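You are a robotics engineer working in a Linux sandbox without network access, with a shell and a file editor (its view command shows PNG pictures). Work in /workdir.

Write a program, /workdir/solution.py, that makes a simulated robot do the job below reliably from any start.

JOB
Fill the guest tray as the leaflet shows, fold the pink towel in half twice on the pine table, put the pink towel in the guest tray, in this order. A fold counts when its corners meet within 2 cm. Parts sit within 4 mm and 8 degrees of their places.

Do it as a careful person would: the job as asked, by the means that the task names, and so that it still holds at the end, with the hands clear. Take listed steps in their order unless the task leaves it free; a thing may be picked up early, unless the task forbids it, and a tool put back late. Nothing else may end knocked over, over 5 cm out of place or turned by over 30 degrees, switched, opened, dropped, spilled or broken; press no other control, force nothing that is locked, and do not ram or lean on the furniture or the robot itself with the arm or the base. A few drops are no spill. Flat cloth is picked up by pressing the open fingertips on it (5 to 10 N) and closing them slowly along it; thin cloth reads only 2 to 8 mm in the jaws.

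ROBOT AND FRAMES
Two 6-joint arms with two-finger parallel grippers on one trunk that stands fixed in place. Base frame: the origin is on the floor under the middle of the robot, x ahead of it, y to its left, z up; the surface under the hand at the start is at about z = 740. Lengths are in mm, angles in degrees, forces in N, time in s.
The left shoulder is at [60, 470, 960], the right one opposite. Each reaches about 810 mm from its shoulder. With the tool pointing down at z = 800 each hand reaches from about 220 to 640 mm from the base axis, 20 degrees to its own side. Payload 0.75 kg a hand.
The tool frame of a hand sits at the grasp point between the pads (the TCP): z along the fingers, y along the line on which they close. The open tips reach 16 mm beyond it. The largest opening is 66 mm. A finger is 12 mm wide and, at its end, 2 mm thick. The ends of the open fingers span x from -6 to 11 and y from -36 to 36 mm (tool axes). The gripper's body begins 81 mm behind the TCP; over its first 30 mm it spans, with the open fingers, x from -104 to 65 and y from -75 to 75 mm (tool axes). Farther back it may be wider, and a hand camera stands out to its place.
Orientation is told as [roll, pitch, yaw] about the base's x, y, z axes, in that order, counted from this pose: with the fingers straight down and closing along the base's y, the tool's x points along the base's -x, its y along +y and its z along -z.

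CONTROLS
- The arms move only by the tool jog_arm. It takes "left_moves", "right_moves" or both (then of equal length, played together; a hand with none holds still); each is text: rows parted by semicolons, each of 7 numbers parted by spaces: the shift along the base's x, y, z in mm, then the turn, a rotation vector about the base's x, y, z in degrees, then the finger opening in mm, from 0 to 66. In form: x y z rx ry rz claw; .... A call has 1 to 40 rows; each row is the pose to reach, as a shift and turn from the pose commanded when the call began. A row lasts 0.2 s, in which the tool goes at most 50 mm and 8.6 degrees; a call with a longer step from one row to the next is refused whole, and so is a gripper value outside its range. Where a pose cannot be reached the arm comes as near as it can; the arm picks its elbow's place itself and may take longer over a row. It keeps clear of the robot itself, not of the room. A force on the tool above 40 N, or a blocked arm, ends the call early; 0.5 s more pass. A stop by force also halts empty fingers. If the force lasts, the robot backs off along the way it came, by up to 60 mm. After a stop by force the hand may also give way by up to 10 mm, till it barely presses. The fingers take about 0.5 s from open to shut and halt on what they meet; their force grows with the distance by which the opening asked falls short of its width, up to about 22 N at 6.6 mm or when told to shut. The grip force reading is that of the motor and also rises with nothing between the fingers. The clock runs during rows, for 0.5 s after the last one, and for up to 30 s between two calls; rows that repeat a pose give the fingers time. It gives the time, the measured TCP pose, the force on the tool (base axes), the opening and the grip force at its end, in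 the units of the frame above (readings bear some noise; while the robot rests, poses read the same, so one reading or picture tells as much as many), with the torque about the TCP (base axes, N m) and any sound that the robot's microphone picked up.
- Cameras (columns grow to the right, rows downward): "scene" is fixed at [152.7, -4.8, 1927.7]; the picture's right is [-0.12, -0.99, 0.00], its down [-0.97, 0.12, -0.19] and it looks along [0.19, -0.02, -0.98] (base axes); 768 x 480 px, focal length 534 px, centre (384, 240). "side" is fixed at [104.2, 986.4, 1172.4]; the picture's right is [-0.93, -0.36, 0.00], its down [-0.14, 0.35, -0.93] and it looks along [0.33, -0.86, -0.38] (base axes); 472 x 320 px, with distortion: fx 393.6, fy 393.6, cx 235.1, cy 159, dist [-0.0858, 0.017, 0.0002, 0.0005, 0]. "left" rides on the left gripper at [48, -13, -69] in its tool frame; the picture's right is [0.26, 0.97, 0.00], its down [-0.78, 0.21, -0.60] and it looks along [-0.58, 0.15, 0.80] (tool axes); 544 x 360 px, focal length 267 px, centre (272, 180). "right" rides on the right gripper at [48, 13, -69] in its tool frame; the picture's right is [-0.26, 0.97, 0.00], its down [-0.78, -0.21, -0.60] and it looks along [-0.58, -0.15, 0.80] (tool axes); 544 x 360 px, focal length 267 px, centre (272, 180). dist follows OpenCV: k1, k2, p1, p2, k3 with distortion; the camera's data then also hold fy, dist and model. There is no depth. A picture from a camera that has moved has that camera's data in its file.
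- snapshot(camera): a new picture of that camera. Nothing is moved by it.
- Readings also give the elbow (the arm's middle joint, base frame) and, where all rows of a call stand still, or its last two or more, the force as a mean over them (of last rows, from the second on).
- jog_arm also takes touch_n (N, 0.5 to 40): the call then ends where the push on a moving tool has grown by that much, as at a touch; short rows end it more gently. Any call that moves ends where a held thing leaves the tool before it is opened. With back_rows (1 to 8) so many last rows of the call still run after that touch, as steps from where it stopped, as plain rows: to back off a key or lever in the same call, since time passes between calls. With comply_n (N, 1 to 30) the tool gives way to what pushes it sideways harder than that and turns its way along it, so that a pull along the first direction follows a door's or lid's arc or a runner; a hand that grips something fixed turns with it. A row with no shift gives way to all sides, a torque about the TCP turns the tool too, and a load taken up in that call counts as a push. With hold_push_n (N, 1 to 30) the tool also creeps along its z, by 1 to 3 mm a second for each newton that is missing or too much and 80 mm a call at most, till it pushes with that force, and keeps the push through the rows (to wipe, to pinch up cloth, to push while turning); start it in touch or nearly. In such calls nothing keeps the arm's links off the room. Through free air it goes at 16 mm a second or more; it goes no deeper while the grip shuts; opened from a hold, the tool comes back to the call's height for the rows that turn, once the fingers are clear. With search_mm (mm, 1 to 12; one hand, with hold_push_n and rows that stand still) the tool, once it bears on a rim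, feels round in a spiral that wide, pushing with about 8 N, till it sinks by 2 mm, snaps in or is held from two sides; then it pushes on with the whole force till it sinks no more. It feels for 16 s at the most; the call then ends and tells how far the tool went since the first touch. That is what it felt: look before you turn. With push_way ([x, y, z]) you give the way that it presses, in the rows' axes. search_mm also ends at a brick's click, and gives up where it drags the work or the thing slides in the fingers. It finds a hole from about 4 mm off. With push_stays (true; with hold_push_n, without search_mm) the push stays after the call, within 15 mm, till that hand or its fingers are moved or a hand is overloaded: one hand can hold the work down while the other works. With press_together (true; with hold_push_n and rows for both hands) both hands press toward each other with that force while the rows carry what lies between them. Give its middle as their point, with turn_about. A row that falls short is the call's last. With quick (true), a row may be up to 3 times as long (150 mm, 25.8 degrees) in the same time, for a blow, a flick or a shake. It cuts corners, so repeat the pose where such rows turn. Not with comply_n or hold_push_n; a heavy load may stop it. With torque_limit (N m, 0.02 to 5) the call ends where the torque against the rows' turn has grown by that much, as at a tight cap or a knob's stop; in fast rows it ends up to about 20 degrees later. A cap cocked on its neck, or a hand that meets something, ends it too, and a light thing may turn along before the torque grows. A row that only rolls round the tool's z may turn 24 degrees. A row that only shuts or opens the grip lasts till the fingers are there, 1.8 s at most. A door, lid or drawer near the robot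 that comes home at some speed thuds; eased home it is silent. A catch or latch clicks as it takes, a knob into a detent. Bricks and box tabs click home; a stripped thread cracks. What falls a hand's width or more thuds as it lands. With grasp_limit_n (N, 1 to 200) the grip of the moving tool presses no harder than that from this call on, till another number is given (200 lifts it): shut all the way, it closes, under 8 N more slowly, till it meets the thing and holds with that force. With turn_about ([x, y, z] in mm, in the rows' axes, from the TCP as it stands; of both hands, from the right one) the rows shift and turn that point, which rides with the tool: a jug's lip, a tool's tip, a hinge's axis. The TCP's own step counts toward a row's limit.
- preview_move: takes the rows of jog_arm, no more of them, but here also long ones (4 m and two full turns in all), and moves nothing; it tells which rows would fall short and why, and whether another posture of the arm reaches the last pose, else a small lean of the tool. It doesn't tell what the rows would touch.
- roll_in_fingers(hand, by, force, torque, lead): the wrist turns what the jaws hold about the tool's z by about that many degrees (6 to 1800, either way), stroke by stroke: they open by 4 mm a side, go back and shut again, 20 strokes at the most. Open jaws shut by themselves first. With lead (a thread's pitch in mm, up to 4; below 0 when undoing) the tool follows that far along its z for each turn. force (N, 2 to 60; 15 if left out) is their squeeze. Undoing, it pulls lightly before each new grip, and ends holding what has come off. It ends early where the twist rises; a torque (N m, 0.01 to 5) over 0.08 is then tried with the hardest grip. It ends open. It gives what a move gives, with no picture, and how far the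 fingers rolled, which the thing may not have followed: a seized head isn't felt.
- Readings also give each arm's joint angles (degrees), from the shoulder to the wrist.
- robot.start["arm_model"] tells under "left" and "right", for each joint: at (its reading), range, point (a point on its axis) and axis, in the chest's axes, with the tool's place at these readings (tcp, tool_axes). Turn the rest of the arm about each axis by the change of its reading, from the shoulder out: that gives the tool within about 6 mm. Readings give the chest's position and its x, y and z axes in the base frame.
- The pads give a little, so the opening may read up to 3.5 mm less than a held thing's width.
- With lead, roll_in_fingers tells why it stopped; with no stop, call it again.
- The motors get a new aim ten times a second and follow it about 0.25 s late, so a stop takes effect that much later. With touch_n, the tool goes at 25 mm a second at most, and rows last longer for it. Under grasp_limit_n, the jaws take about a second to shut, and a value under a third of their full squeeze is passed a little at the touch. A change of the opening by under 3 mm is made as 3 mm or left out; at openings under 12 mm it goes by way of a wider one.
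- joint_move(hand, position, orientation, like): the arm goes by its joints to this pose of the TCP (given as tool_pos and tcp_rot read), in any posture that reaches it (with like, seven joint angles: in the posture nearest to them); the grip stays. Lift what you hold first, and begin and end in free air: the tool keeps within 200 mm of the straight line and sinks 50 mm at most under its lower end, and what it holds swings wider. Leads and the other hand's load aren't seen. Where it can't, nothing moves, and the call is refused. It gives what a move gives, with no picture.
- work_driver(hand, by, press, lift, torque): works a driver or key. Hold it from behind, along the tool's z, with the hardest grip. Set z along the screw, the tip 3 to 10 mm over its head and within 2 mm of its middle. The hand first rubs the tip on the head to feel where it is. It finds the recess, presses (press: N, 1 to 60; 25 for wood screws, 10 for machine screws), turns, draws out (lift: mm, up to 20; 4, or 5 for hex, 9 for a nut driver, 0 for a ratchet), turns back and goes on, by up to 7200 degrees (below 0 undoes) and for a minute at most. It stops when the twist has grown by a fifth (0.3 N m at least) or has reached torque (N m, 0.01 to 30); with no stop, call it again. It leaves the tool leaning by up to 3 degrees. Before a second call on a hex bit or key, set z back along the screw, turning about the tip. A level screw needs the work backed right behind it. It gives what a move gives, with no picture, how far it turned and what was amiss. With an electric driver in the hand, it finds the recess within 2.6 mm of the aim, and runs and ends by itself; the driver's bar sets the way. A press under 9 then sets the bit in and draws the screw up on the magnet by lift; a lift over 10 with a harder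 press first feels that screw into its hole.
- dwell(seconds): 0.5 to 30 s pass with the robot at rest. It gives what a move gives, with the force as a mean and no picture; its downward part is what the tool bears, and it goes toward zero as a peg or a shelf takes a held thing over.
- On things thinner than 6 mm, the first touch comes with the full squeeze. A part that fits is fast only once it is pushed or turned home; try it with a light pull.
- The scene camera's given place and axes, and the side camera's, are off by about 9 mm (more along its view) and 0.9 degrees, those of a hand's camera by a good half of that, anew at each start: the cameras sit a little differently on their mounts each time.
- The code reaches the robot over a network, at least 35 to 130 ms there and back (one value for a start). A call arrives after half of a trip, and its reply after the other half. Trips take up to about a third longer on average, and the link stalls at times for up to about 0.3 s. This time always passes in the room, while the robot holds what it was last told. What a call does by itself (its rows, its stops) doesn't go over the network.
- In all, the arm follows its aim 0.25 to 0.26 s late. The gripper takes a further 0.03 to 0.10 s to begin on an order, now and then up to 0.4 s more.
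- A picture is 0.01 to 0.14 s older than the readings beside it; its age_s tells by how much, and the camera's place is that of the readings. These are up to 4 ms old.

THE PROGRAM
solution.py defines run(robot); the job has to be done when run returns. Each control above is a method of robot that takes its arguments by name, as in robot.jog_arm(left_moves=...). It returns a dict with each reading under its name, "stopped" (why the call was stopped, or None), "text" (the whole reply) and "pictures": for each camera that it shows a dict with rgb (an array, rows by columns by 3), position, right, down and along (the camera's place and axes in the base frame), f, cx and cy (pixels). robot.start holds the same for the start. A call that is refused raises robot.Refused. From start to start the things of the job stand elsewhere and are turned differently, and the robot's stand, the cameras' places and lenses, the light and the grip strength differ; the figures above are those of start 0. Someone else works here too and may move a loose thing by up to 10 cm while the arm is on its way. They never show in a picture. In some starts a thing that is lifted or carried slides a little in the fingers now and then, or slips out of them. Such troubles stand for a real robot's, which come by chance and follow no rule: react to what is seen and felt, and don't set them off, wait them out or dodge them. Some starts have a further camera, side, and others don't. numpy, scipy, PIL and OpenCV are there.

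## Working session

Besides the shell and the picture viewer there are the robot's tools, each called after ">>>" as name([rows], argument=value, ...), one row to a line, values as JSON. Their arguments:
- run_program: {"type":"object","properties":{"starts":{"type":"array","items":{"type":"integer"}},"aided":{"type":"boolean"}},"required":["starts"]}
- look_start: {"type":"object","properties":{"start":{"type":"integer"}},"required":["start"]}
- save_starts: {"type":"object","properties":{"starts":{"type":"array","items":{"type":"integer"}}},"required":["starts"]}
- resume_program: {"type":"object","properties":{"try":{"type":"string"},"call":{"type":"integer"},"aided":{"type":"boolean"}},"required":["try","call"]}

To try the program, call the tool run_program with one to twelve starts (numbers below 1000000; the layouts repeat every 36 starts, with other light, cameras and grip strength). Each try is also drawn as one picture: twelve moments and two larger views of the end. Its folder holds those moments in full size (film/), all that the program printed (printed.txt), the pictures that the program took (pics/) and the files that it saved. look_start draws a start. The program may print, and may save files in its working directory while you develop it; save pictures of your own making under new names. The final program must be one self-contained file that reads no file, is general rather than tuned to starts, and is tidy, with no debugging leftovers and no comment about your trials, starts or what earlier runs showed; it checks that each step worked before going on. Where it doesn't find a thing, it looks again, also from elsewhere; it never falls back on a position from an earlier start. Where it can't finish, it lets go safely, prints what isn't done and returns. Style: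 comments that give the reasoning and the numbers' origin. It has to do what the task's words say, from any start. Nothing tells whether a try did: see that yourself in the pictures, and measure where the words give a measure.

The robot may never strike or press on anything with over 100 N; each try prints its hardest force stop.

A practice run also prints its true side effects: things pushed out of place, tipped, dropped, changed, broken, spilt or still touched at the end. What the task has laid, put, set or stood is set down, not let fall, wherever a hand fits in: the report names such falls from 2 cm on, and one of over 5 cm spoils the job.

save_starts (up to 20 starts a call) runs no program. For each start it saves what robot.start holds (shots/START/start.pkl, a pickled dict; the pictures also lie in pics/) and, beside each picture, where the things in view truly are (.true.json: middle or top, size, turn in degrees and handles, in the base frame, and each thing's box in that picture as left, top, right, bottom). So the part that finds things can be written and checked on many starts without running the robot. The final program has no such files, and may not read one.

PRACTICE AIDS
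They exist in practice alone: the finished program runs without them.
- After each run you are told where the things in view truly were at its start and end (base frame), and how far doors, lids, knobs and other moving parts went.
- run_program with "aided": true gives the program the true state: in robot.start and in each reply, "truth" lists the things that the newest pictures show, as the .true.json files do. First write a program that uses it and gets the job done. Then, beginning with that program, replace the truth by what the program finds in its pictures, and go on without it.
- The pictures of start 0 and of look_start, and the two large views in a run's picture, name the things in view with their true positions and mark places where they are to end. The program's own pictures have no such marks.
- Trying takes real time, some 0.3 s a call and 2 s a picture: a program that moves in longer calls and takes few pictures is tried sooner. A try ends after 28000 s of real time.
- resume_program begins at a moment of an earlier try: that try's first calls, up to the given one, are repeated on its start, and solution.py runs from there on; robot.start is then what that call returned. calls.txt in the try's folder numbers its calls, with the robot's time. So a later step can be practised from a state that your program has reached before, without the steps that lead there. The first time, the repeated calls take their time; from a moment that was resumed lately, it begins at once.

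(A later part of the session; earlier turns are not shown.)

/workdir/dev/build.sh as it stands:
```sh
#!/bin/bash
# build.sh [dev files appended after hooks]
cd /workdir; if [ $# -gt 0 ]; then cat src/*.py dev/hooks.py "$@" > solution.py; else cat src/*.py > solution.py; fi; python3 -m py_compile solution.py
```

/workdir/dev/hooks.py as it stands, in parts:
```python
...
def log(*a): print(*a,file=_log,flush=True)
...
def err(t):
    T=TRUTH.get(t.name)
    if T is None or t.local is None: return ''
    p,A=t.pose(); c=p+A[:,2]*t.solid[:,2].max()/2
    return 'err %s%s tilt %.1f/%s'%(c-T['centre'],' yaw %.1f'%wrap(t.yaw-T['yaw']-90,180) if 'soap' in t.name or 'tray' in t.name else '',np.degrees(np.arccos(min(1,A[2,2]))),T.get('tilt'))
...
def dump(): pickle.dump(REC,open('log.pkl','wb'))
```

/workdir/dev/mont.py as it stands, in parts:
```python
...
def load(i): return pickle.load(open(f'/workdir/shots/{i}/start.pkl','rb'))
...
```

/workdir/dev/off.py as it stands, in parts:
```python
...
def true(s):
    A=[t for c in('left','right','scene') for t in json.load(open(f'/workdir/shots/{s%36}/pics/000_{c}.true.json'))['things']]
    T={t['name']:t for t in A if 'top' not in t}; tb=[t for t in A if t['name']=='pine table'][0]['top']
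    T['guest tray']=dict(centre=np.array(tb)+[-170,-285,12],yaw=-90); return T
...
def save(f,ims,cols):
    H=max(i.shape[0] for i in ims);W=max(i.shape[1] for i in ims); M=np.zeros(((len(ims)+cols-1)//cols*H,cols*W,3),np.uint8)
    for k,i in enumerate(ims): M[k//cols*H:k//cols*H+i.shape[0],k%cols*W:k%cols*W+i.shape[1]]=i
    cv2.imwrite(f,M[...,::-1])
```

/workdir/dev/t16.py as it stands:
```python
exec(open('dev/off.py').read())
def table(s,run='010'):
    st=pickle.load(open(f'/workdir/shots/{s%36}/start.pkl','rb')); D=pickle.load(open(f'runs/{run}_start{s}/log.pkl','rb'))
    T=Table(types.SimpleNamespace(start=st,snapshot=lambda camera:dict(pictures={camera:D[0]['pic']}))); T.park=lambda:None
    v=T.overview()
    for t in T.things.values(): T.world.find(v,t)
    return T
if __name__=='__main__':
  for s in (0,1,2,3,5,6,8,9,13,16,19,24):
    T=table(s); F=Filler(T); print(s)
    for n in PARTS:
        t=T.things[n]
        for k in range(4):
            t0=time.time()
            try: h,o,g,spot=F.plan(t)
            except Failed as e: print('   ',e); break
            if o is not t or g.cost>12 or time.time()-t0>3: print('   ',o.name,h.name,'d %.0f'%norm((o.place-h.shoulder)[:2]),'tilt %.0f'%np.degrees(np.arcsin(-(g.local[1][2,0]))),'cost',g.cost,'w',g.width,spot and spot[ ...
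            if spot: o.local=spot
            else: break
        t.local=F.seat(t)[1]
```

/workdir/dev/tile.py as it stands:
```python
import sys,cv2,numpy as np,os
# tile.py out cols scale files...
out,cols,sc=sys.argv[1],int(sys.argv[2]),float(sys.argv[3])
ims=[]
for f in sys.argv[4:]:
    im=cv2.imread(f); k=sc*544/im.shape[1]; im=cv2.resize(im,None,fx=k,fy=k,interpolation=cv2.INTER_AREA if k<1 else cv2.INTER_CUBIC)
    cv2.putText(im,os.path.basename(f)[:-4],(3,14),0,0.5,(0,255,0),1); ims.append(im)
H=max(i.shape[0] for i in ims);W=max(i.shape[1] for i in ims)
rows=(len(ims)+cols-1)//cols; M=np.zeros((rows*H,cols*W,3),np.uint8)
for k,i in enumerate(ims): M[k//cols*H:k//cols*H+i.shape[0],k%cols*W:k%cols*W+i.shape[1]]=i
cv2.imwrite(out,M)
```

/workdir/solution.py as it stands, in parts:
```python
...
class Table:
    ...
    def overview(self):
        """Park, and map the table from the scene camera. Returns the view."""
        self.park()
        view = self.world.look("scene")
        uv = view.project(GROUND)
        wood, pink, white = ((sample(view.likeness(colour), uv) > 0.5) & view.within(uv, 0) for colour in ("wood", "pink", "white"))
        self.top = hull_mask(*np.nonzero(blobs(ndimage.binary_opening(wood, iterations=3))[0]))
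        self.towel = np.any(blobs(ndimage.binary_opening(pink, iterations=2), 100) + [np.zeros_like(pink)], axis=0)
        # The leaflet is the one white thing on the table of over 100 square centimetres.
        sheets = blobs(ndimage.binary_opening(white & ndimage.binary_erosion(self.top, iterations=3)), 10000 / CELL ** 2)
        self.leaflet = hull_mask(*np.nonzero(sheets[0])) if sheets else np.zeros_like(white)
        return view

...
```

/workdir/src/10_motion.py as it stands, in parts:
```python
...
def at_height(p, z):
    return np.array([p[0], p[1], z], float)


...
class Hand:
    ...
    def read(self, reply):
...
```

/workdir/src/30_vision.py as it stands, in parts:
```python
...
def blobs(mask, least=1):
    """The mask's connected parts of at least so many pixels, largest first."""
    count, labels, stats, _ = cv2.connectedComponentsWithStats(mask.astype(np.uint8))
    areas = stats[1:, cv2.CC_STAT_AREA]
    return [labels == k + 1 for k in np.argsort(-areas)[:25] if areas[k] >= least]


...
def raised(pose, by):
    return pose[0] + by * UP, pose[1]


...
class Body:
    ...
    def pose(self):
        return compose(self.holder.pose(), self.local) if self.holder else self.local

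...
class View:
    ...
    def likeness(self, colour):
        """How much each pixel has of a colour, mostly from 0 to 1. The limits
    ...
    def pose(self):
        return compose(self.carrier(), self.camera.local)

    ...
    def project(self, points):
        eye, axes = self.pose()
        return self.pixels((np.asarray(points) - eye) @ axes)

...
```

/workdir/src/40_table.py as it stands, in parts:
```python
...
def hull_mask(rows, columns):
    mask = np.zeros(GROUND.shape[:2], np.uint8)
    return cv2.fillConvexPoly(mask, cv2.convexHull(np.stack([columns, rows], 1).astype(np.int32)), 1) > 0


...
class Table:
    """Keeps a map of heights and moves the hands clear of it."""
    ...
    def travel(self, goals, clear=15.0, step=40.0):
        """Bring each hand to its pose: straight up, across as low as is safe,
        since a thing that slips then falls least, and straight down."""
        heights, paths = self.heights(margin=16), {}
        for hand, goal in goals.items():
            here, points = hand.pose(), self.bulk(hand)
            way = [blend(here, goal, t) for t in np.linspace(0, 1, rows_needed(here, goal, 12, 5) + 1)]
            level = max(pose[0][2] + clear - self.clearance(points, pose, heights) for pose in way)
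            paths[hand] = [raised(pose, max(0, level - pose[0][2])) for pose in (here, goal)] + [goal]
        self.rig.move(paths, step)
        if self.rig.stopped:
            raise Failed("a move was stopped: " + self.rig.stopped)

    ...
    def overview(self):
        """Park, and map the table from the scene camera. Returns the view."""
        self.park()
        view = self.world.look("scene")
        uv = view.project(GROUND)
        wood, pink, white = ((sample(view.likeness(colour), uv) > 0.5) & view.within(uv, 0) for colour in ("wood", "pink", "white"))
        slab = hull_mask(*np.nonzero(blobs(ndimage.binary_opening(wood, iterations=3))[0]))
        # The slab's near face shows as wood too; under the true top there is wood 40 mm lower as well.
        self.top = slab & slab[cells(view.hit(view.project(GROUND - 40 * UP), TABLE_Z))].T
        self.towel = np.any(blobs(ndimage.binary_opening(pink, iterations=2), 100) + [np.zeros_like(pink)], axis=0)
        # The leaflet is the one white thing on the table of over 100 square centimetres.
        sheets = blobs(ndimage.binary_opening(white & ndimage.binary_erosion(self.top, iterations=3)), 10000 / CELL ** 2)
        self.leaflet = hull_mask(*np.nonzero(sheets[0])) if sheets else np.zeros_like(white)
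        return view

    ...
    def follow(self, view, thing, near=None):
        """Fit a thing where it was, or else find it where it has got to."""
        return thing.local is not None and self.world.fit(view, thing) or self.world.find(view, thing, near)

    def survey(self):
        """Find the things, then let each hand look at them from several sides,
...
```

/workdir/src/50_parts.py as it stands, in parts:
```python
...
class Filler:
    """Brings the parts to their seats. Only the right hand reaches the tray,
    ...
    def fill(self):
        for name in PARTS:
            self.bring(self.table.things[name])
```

View /workdir/view/a.png

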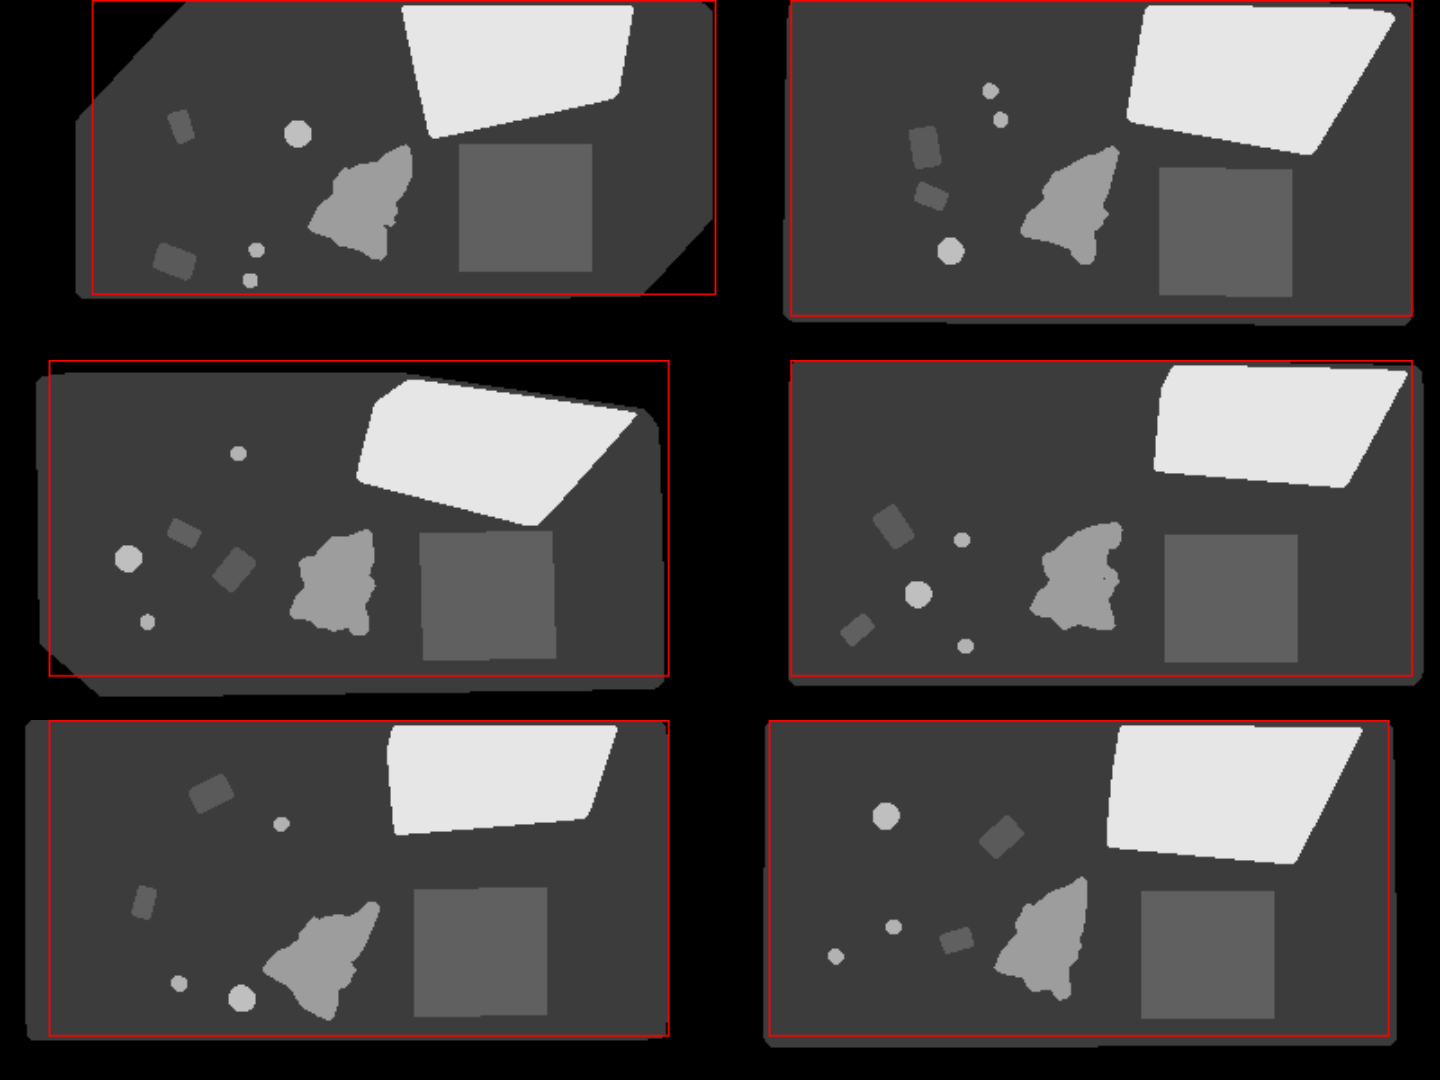

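```bash
cd /workdir && python3 - <<'E'
import json
for s in (1,2,24,0,19,6):
    A=json.load(open(f'/workdir/shots/{s%36}/pics/000_scene.true.json'))['things']
    print(s,[t for t in A if t['name']=='pine table'], json.load(open(f'/workdir/shots/{s%36}/pics/000_scene.json'))['position'])
E
python3 dev/tile.py view/a.png 2 1 runs/010_start24/pics/*scene*.png
```

```text
1 [{'name': 'pine table', 'top': [615.0, -100.0, 740.0], 'size': [1380.0, 700.0], 'yaw': -90.0}] [253.5, -237.8, 1892.2]
2 [{'name': 'pine table', 'top': [565.0, -50.0, 740.0], 'size': [1380.0, 700.0], 'yaw': -90.0}] [210.5, -35.2, 1827.2]
24 [{'name': 'pine table', 'top': [565.0, 0.0, 740.0], 'size': [1380.0, 700.0], 'yaw': -90.0}] [152.4, 462.8, 2147.1]
0 [{'name': 'pine table', 'top': [565.0, -50.0, 740.0], 'size': [1380.0, 700.0], 'yaw': -90.0}] [152.7, -4.8, 1927.7]
19 [{'name': 'pine table', 'top': [565.0, 0.0, 740.0], 'size': [1380.0, 700.0], 'yaw': -90.0}] [112.8, -52.6, 1840.5]
6 [{'name': 'pine table', 'top': [565.0, 0.0, 740.0], 'size': [1380.0, 700.0], 'yaw': -90.0}] [154.9, 18.7, 1847.6]
```

View /workdir/view/a.png

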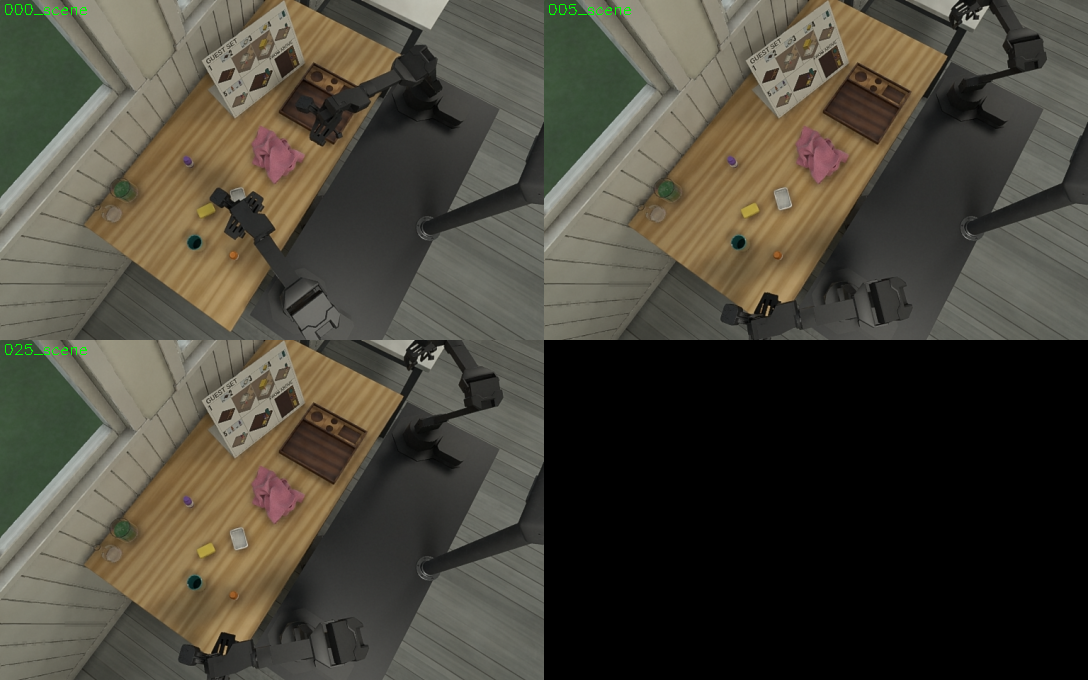

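```bash
cd /workdir && cat > dev/t18.py <<'E'
src=open('dev/t16.py').read().split("if __name__")[0]; exec(src)
ims=[]
for s in (24,19):
    T=table(s); tr=true(s); v=T.overview(); im=v.rgb.copy()
    c=at_height(np.array(tr['guest tray']['centre'])+[170,285,0],740)
    P=v.project(c+np.array([[350,690,0],[350,-690,0],[-350,-690,0],[-350,690,0]])); cv2.polylines(im,[np.int32(P)],True,(255,0,0))
    ims+=[im,np.uint8(np.dstack([v.likeness('wood')]*3)*255)]
save('view/a.png',ims,2)
E
python3 dev/t18.py
```

```text
(no output)
```

View /workdir/view/a.png

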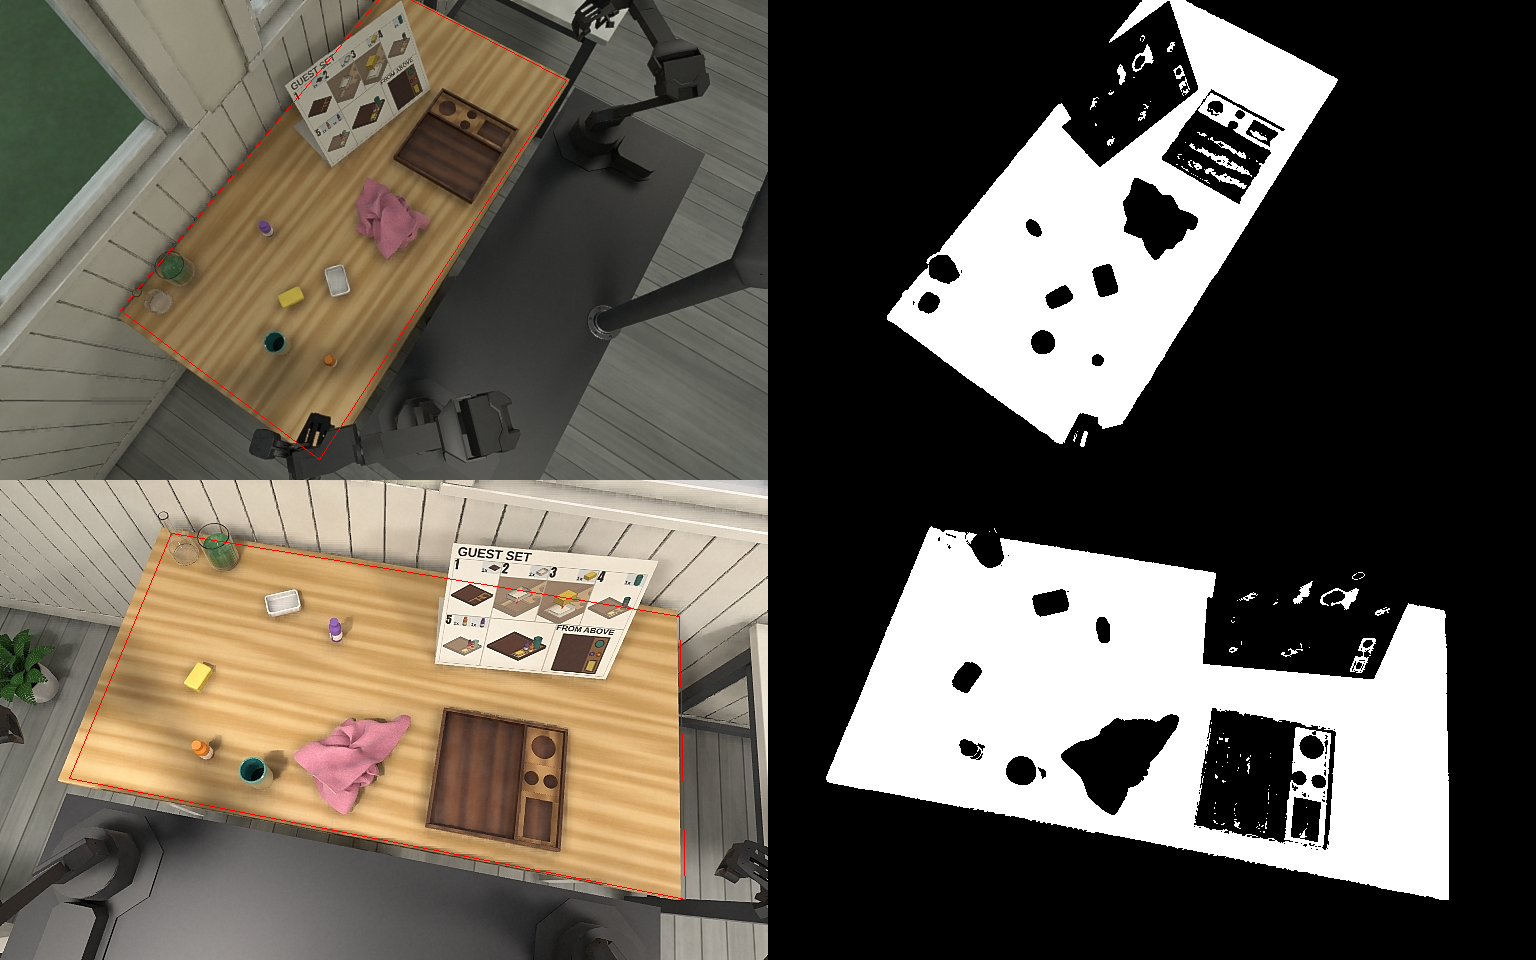

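```bash
cd /workdir && python3 - <<'E'
p='/workdir/src/40_table.py'; s=open(p).read()
a=s.index('        slab = hull_mask'); b=s.index('        self.towel = np.any')
s=s[:a]+"        self.top = hull_mask(*np.nonzero(blobs(ndimage.binary_opening(wood, iterations=3))[0]))\n"+s[b:]
s=s.replace('''paths[hand] = [raised(pose, max(0, level - pose[0][2])) for pose in (here, goal)] + [goal]''','''paths[hand] = [raised(pose, max(0, level - pose[0][2])) for pose in (here, goal)] + [goal]''')
open(p,'w').write(s)
E
cat > dev/exp4.py <<'E'
def run(robot):
    T=Table(robot)
    try:
        T.survey(); Filler(T).fill(); v=T.overview()
        for t in T.things.values(): T.follow(v,t); log('END',t.name,err(t))
        print('time',T.rig.time)
    except Failed as e: print('FAILED',e); log('FAILED',e)
    finally: dump()
E
dev/build.sh dev/exp4.py
```

```text
(no output)
```

>>> run_program(starts=[0,3,8,19], aided=true)

```text
start 0: the program ran to its end; ended at 295 s after 222 calls; force stops 0; side effects: guest dish is still touched; picture: runs/011_start0/film.png
truly, at the start (base frame, mm): soap dish middle [553.0, 412.0, 750.0], turned -57.0 degrees; guest soap middle [324.0, 491.0, 752.0], turned -140.0 degrees; tumbler middle [402.0, 358.0, 784.0], turned -111.0 degrees; guest lotion middle [524.0, 261.0, 780.0], turned 113.0 degrees; guest shampoo middle [289.0, 252.0, 780.0], turned 27.0 degrees; pink towel middle [425.0, 7.0, 761.0], its own corners [[326.0, -53.0, 743.0], [418.0, -70.0, 750.0], [562.0, -88.0, 743.0], [343.0, -20.0, 802.0]], 28% lying open; pine table top [565.0, -50.0, 740.0], turned -90.0 degrees; guest tray top [395.0, -288.0, 745.0], turned -90.0 degrees; guest tray middle [395.0, -335.0, 752.0], turned -90.0 degrees
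truly, at the end (base frame, mm): soap dish middle [257.0, -51.0, 879.0], turned -26.0 degrees; guest soap middle [258.0, -49.0, 885.0], turned 155.0 degrees; tumbler middle [261.0, -47.0, 784.0], turned -155.0 degrees; guest lotion middle [524.0, 261.0, 780.0], turned 113.0 degrees; guest shampoo middle [289.0, 252.0, 780.0], turned 27.0 degrees; pink towel middle [425.0, 7.0, 761.0], its own corners [[326.0, -53.0, 743.0], [418.0, -70.0, 750.0], [562.0, -88.0, 743.0], [343.0, -20.0, 802.0]], 28% lying open; pine table top [565.0, -50.0, 740.0], turned -90.0 degrees; guest tray top [395.0, -288.0, 745.0], turned -90.0 degrees; guest tray middle [396.0, -335.0, 752.0], turned -90.0 degrees
FAILED the tumbler is not in its place: the tumbler is not where it was

start 3: the program ran to its end; ended at 145 s after 133 calls; force stops 0; side effects: none; picture: runs/011_start3/film.png
truly, at the start (base frame, mm): soap dish middle [626.0, 257.0, 750.0], turned 169.0 degrees; guest soap middle [342.0, 129.0, 752.0], turned 140.0 degrees; tumbler middle [400.0, 285.0, 784.0], turned -171.0 degrees; guest lotion middle [578.0, 171.0, 780.0], turned 19.0 degrees; guest shampoo middle [442.0, 390.0, 780.0], turned 36.0 degrees; pink towel middle [508.0, -75.0, 761.0], its own corners [[404.0, -126.0, 743.0], [497.0, -150.0, 748.0], [650.0, -168.0, 743.0], [432.0, -102.0, 803.0]], 28% lying open; pine table top [615.0, -150.0, 740.0], turned -90.0 degrees; guest tray top [445.0, -388.0, 745.0], turned -90.0 degrees
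truly, at the end (base frame, mm): soap dish middle [372.0, -533.0, 762.0], turned 90.0 degrees; guest soap middle [342.0, 129.0, 752.0], turned 140.0 degrees; tumbler middle [400.0, 285.0, 784.0], turned -171.0 degrees; guest lotion middle [578.0, 171.0, 780.0], turned 19.0 degrees; guest shampoo middle [442.0, 390.0, 780.0], turned 36.0 degrees; pink towel middle [508.0, -75.0, 761.0], its own corners [[404.0, -126.0, 743.0], [497.0, -150.0, 748.0], [650.0, -168.0, 743.0], [432.0, -102.0, 803.0]], 28% lying open; pine table top [615.0, -150.0, 740.0], turned -90.0 degrees; guest tray top [447.0, -386.0, 745.0], turned -90.0 degrees; guest tray middle [447.0, -433.0, 752.0], turned -90.0 degrees; leaflet middle [787.0, -541.0, 873.0], turned -78.0 degrees
FAILED the soap dish is not in its place: the soap dish is not where it was

start 8: the program ran to its end; ended at 226 s after 199 calls; force stops 0; side effects: none; picture: runs/011_start8/film.png
truly, at the start (base frame, mm): soap dish middle [556.0, 274.0, 750.0], turned -5.0 degrees; guest soap middle [486.0, 82.0, 752.0], turned -83.0 degrees; tumbler middle [408.0, 173.0, 784.0], turned 67.0 degrees; guest lotion middle [572.0, 44.0, 780.0], turned 13.0 degrees; guest shampoo middle [663.0, 209.0, 780.0], turned 106.0 degrees; pink towel middle [423.0, -109.0, 762.0], its own corners [[310.0, -150.0, 743.0], [410.0, -184.0, 743.0], [566.0, -193.0, 743.0], [328.0, -137.0, 783.0]], 29% lying open; pine table top [565.0, -150.0, 740.0], turned -90.0 degrees; guest tray top [395.0, -388.0, 745.0], turned -90.0 degrees; guest tray middle [395.0, -435.0, 752.0], turned -90.0 degrees
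truly, at the end (base frame, mm): soap dish middle [318.0, -528.0, 755.0], turned -90.0 degrees; guest soap middle [319.0, -525.0, 761.0], turned 91.0 degrees; tumbler middle [408.0, 173.0, 784.0], turned 67.0 degrees; guest lotion middle [572.0, 44.0, 780.0], turned 13.0 degrees; guest shampoo middle [663.0, 209.0, 780.0], turned 106.0 degrees; pink towel middle [423.0, -109.0, 762.0], its own corners [[310.0, -150.0, 743.0], [410.0, -184.0, 743.0], [566.0, -193.0, 743.0], [328.0, -137.0, 783.0]], 29% lying open; pine table top [565.0, -150.0, 740.0], turned -90.0 degrees; guest tray top [396.0, -387.0, 745.0], turned -90.0 degrees; guest tray middle [396.0, -434.0, 752.0], turned -90.0 degrees; leaflet middle [716.0, -425.0, 873.0], turned -81.0 degrees
FAILED the guest soap is not in its place: the guest soap is not where it was

start 19: the program ran to its end; ended at 179 s after 149 calls; force stops 0; side effects: none; picture: runs/011_start19/film.png
truly, at the start (base frame, mm): soap dish middle [745.0, 307.0, 750.0], turned 26.0 degrees; guest soap middle [507.0, 456.0, 752.0], turned -106.0 degrees; tumbler middle [296.0, 244.0, 784.0], turned 37.0 degrees; guest lotion middle [680.0, 153.0, 780.0], turned 63.0 degrees; guest shampoo middle [328.0, 381.0, 780.0], turned -128.0 degrees; pink towel middle [371.0, 58.0, 759.0], its own corners [[262.0, 54.0, 743.0], [348.0, -17.0, 743.0], [503.0, -65.0, 743.0], [282.0, 63.0, 801.0]], 27% lying open; pine table top [565.0, 0.0, 740.0], turned -90.0 degrees; guest tray top [395.0, -238.0, 745.0], turned -90.0 degrees; guest tray middle [395.0, -285.0, 752.0], turned -90.0 degrees
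truly, at the end (base frame, mm): soap dish middle [306.0, -68.0, 750.0], turned 8.0 degrees; guest soap middle [507.0, 456.0, 752.0], turned -106.0 degrees; tumbler middle [296.0, 244.0, 784.0], turned 37.0 degrees; guest lotion middle [680.0, 153.0, 780.0], turned 63.0 degrees; guest shampoo middle [328.0, 381.0, 780.0], turned -128.0 degrees; pink towel middle [371.0, 58.0, 759.0], its own corners [[262.0, 54.0, 743.0], [348.0, -17.0, 743.0], [503.0, -65.0, 743.0], [282.0, 63.0, 801.0]], 27% lying open; pine table top [565.0, 0.0, 740.0], turned -90.0 degrees; guest tray top [395.0, -238.0, 745.0], turned -90.0 degrees; guest tray middle [395.0, -285.0, 752.0], turned -90.0 degrees
FAILED the soap dish is not in its place: a move was stopped: stopped in row 1 (right hand): the held thing left the tool; the commanded pose is now the measured one
```

```bash
cd /workdir && grep -v "fit guest tray True\|fit.*False" runs/011_start0/log.txt | awk '/PLAN/{p=1} p' | grep -v "fit" | tr '\n' ';' | sed 's/PLAN/\nPLAN/g; s/LOOK //g' | cut -c1-600; for s in 3 8 19; do echo; echo == $s; awk '/PLAN/{p=1} p' runs/011_start$s/log.txt | grep -v "fit" | tr '\n' ';' | sed 's/PLAN/\nPLAN/g; s/LOOK //g' | cut -c1-600; done
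```

```text
PLAN soap dish left tilt 0 w 56 spot [264. -48. 740.];12 left t=30.4;13 left t=31.9;14 left t=33.8;15 left t=38.9;16 left t=43.2;17 left t=48.6;18 scene t=52.6;
PLAN soap dish left tilt 0 w 3.0 spot [264. -48. 740.];19 left t=57.6;20 left t=59.1;21 left t=60.3;22 left t=64.3;FAILED the soap dish is no longer in the hand;23 scene t=69.2;
PLAN soap dish left tilt 0 w 3.0 spot [264. -48. 740.];24 left t=73.7;25 left t=75.2;26 left t=77.0;27 left t=82.1;FAILED the soap dish is no longer in the hand;28 scene t=87.2;
PLAN soap dish left tilt 0 w 3.0 spot [264. -48. 740.];29 left t=91.5;30 left t=93.1;31 left t=95.0;32 left t=99.9;33 left t=104.6;34 left t=108.8;35 scene t=113.2;
PLAN soap dish right tilt 0 w 56 spot None;36 right t=117.7;37 right t=119.2;38 right t=121.9;39 right t=125.2;40 right t=130.0;41 right t=131.4;   above [ 0.3  0.1 10.2];42 right t=135.5;   down [2.3 0.1 4.5];43 right t=136.7;   above [-0.  -0.4 10. ];44 right t=139.1;   down [ 0.5 -0.4  2.5];45 right t=141.8;   released [ 0.2 -0.2  1.8];46 scene t=144.4;47 scene t=144.4;
PLAN guest soap left tilt 0 w 40 spot [260. -48. 740.];48 left t=148.4;49 left t=149.9;50 left t=153.6;51 left t=157.0;52 left t=163.1;FAILED the guest soap is no longer in the hand;53 scene t=171.2;
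PLAN guest soap right tilt 0 w 40 spot None;54 right t=175.7;55 right t=177.3;56 right t=180.0;57 right t=185.2;58 right t=189.1;59 right t=190.3;   above [-1.9  0.9 19. ];60 right t=195.2;   down [ 0.7  0.8 -1.3];61 right t=202.6;   released [ 0.7  0.8 -1.3];62 scene t=205.2;63 scene t=205.2;
PLAN tumbler left tilt 0 w 56 spot [260. -48. 740.];64 left t=209.4;65 left t=210.9;66 left t=214.8;67 left t=220.1;68 left t=225.4;69 left t=230.1;70 scene t=234.2;
PLAN tumbler right tilt 0 w 56 spot None;71 right t=243.7;FAILED the tumbler is not where it was;72 scene t=247.6;
PLAN tumbler right tilt 0 w 56 spot None;73 right t=252.1;FAILED the tumbler is not where it was;74 scene t=256.1;
PLAN tumbler right tilt 0 w 56 spot None;75 right t=260.8;FAILED the tumbler is not where it was;76 scene t=264.7;
PLAN tumbler right tilt 0 w 56 spot None;77 right t=269.4;FAILED the tumbler is not where it was;78 scene t=273.2;
PLAN tumbler right tilt 0 w 56 spot None;79 right t=277.9;FAILED the tumbler is not where it was;80 scene t=281.9;
PLAN tumbler right tilt 0 w 56 spot None;81 right t=286.4;FAILED the tumbler is not where it was;82 scene t=290.4;
PLAN tumbler right tilt 0 w 56 spot None;83 right t=295.1;FAILED the tumbler is not where it was;FAILED the tumbler is not in its place: the tumbler is not where it was;

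== 3

PLAN soap dish left tilt 16 w 3.0 spot [340.   4. 740.];12 left t=31.6;13 left t=33.1;14 left t=34.4;15 left t=37.8;16 left t=42.7;17 left t=48.4;18 scene t=52.3;
PLAN soap dish right tilt 0 w 56 spot None;19 right t=57.0;20 right t=58.6;21 right t=62.5;22 right t=67.4;23 right t=73.3;24 right t=74.7;   above [-0.3  0.4 10.2];25 right t=79.1;   down [2.5 0.5 5.3];26 right t=80.2;   above [-1.3  1.5  8.6];27 right t=84.2;   down [-0.2  1.8  5.8];28 right t=85.2;   above [2.1 0.1 9.7];29 right t=88.4;   down [ 3.1 -0.1  6.1];30 right t=89.5;   above [-1.3 -0.8  9.7];31 right t=93.4;   down [ 2.  -1.5  5.9];32 right t=94.4;   above [ 0.9  1.7 10.9];33 right t=98.5;   down [5. 1. 6.];34 right t=99.6;   above [-0.5 -1.7  9.8];35 right t=102.0;   down [ 1.6 -
PLAN soap dish right tilt 0 w 56 spot None;41 right t=117.9;FAILED the soap dish is not where it was;42 scene t=120.8;
PLAN soap dish right tilt 0 w 56 spot None;43 right t=123.5;FAILED the soap dish is not where it was;44 scene t=126.1;
PLAN soap dish right tilt 0 w 56 spot None;45 right t=128.8;FAILED the soap dish is not where it was;46 scene t=131.6;
PLAN soap dish right tilt 0 w 56 spot None;47 right t=134.3;FAILED the soap dish is not where it was;48 scene t=137.0;
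PLAN soap dish right tilt 0 w 56 spot None;49 right t=139.7;FAILED the soap dish is not where it was;50 scene t=142.3;
PLAN soap dish right tilt 0 w 56 spot None;51 right t=145.1;FAILED the soap dish is not where it was;FAILED the soap dish is not in its place: the soap dish is not where it was;

== 8

PLAN soap dish left tilt 0 w 56 spot [292.  48. 740.];12 left t=34.0;13 left t=35.8;14 left t=39.2;15 left t=43.9;16 left t=48.6;17 left t=52.7;18 scene t=56.6;
PLAN soap dish right tilt 8 w 56 spot None;19 right t=61.6;20 right t=63.1;21 right t=65.0;22 right t=70.4;23 right t=76.7;24 right t=78.1;   above [-0.2  0.1  9.8];25 right t=81.9;   down [ 1.6 -0.4  4.1];26 right t=82.9;   above [ 0.2 -0.3 10.2];27 right t=85.5;   down [0.6 0.7 4.8];28 right t=86.4;   above [ 0.5 -0.3  9.4];29 right t=90.4;   down [ 5.6 -0.7  5.4];30 right t=91.5;   above [-3.1  1.1  8.9];31 right t=95.4;   down [-2.4  0.8  1.7];32 right t=98.3;   released [-2.6 -0.2  3.2];33 scene t=100.6;34 scene t=100.6;
PLAN guest soap left tilt 8 w 40 spot [284.  48. 740.];35 left t=106.0;36 left t=107.6;37 left t=111.4;38 left t=117.0;39 left t=120.6;40 left t=126.5;41 scene t=130.4;
PLAN guest soap right tilt 8 w 40 spot None;42 right t=135.5;43 right t=137.0;44 right t=140.6;45 right t=146.1;46 right t=152.3;47 right t=153.3;   above [ 1.4 -0.  18.9];48 right t=157.7;   down [0.2 2.3 0.3];49 right t=165.0;   released [-4.3  2.1  2.9];50 scene t=167.2;
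PLAN guest soap right tilt 0 w 40 spot None;51 right t=170.1;52 right t=171.7;53 right t=175.1;FAILED the fingers missed the guest soap;54 scene t=182.8;
PLAN guest soap right tilt 0 w 40 spot None;55 right t=185.3;56 right t=186.9;57 right t=188.1;FAILED the fingers missed the guest soap;58 scene t=194.7;
PLAN guest soap right tilt 0 w 40 spot None;59 right t=197.4;60 right t=199.0;61 right t=202.5;FAILED the guest soap is not where it was;62 scene t=205.2;
PLAN guest soap right tilt 0 w 40 spot None;63 right t=207.7;64 right t=209.3;65 right t=210.5;66 right t=214.2;FAILED the guest soap is no longer in the hand;67 scene t=217.7;
PLAN guest soap right tilt 0 w 40 spot None;68 right t=220.4;FAILED the guest soap is not where it was;69 scene t=223.0;
PLAN guest soap right tilt 0 w 40 spot None;70 right t=225.4;FAILED the guest soap is not where it was;FAILED the guest soap is not in its place: the guest soap is not where it was;

== 19

PLAN soap dish left tilt 40 w 3.0 spot [308. -68. 740.];12 left t=32.7;13 left t=34.2;14 left t=36.0;15 left t=39.5;FAILED the soap dish is no longer in the hand;16 scene t=44.5;
PLAN soap dish left tilt 40 w 3.0 spot [312. -64. 740.];17 left t=49.6;18 left t=51.0;19 left t=52.1;20 left t=56.1;FAILED the soap dish is no longer in the hand;21 scene t=61.6;
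PLAN soap dish left tilt 40 w 3.0 spot [312. -64. 740.];22 left t=66.2;23 left t=67.7;24 left t=71.8;25 left t=76.1;FAILED the soap dish is no longer in the hand;26 scene t=80.9;
PLAN soap dish left tilt 40 w 3.0 spot [312. -64. 740.];27 left t=85.9;28 left t=87.4;29 left t=89.2;30 left t=92.7;FAILED the soap dish is no longer in the hand;31 scene t=97.5;
PLAN soap dish left tilt 40 w 3.0 spot [312. -64. 740.];32 left t=102.2;33 left t=103.7;34 left t=104.8;35 left t=110.0;FAILED the soap dish is no longer in the hand;36 scene t=115.0;
PLAN soap dish left tilt 40 w 3.0 spot [312. -64. 740.];37 left t=119.6;38 left t=121.2;39 left t=123.8;40 left t=128.8;FAILED the soap dish is no longer in the hand;41 scene t=133.6;
PLAN soap dish left tilt 40 w 3.0 spot [312. -64. 740.];42 left t=138.3;43 left t=139.8;44 left t=142.5;45 left t=148.0;46 left t=154.3;47 left t=158.8;48 scene t=163.1;
PLAN soap dish right tilt 0 w 56 spot None;49 right t=167.4;50 right t=169.0;51 right t=172.5;52 right t=176.9;FAILED a move was stopped: stopped in row 1 (right hand): the held thing left the tool; the commanded pose is now the measured one;FAILED the soap dish is not in its place: a move was stopped: stopped in row 1 (right hand): the held thing left the tool; the commanded pose is now the measured one;
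```

```bash
cd /workdir && cat > dev/pics.py <<'E'
# pics.py run start i j k... -> view/a.png (LOOK indices)
import sys,pickle,cv2,numpy as np,glob
run,s=sys.argv[1:3]; D=pickle.load(open(f'/workdir/runs/{run}_start{s}/log.pkl','rb'))
idx=[k for a in sys.argv[3:] for k in (range(int(a.split('-')[0]),int(a.split('-')[1])+1) if '-' in a else [int(a)])]
ims=[]
for k in idx:
    im=D[k]['pic']['rgb'][...,::-1].copy()
    if im.shape[1]!=544: im=cv2.resize(im,(544,340),interpolation=cv2.INTER_AREA)
    cv2.putText(im,'%d %s w%.1f'%(k,D[k]['cam'],D[k]['width'] or 0),(3,14),0,.5,(0,255,0)); ims.append(im)
cols=3 if len(ims)>4 else 2
M=np.zeros(((len(ims)+cols-1)//cols*360,min(cols,len(ims))*544,3),np.uint8)
for k,i in enumerate(ims): M[k//cols*360:k//cols*360+i.shape[0],k%cols*544:k%cols*544+544]=i
cv2.imwrite('/workdir/view/a.png',M)
E
python3 dev/pics.py 011 0 14 15 17 22 40 41 44 45 57 59 60 61; awk '/LOOK 12 /{p=1} /LOOK 23 /{p=0} p' runs/011_start0/log.txt | grep -v False | head -60
```

```text
LOOK 12 left t=30.4
   fit soap dish True 56/56/56 chi 1.5 sd 0.34 err [-3.7  2.8 -0.1] yaw 0.9 tilt 0.1/0
LOOK 13 left t=31.9
   fit soap dish True 77/80/80 chi 0.7 sd 0.43 err [-3.6  2.9 -0.1] yaw 0.9 tilt 0.1/0
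LOOK 14 left t=33.8
   fit soap dish True 84/87/94 chi 0.8 sd 0.52 err [-3.7  3.  -0.1] yaw 0.9 tilt 0.1/0
LOOK 15 left t=38.9
   fit soap dish True 73/75/92 chi 0.8 sd 0.50 err [-3.1  3.8 -0.1] yaw 1.0 tilt 0.2/0
LOOK 16 left t=43.2
   fit guest shampoo True 72/73/94 chi 1.1 sd 0.34 err [-3.6  0.7 -0.6] tilt 0.1/0
   fit soap dish True 64/76/91 chi 17.9 sd 0.78 err [-2.7  1.1  2.6] yaw 0.6 tilt 0.1/1
LOOK 17 left t=48.6
LOOK 18 scene t=52.6
   fit guest tray True 238/254/254 chi 0.2 sd 0.25 err [ 3.1 -0.6 -0.1] yaw 0.4 tilt 0.3/0
   fit soap dish True 42/42/42 chi 0.0 sd 0.20 err [-1.   2.7 -0. ] yaw 1.3 tilt 0.0/0
   fit guest soap True 64/67/67 chi 0.2 sd 0.30 err [-4.4  2.8 -0.3] yaw 0.4 tilt 0.0/0
   fit tumbler True 35/35/35 chi 1.3 sd 0.13 err [-3.2  1.9  0.4] tilt 0.2/0
   fit guest shampoo True 27/27/27 chi 0.2 sd 0.33 err [-3.7  0.7 -0.6] tilt 0.1/0
   fit guest lotion True 24/24/24 chi 0.1 sd 0.28 err [-2.1  2.5 -0.4] tilt 0.0/0
PLAN soap dish left tilt 0 w 3.0 spot [264. -48. 740.]
LOOK 19 left t=57.6
   fit soap dish True 49/49/70 chi 0.7 sd 0.36 err [-1.1  2.6 -0. ] yaw 1.1 tilt 0.0/0
LOOK 20 left t=59.1
   fit soap dish True 39/39/70 chi 1.7 sd 0.49 err [-1.3  2.5 -0. ] yaw 1.1 tilt 0.1/0
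LOOK 21 left t=60.3
   fit soap dish True 19/19/52 chi 0.8 sd 0.42 err [-1.4  2.4 -0. ] yaw 1.0 tilt 0.1/0
LOOK 22 left t=64.3
FAILED the soap dish is no longer in the hand
```

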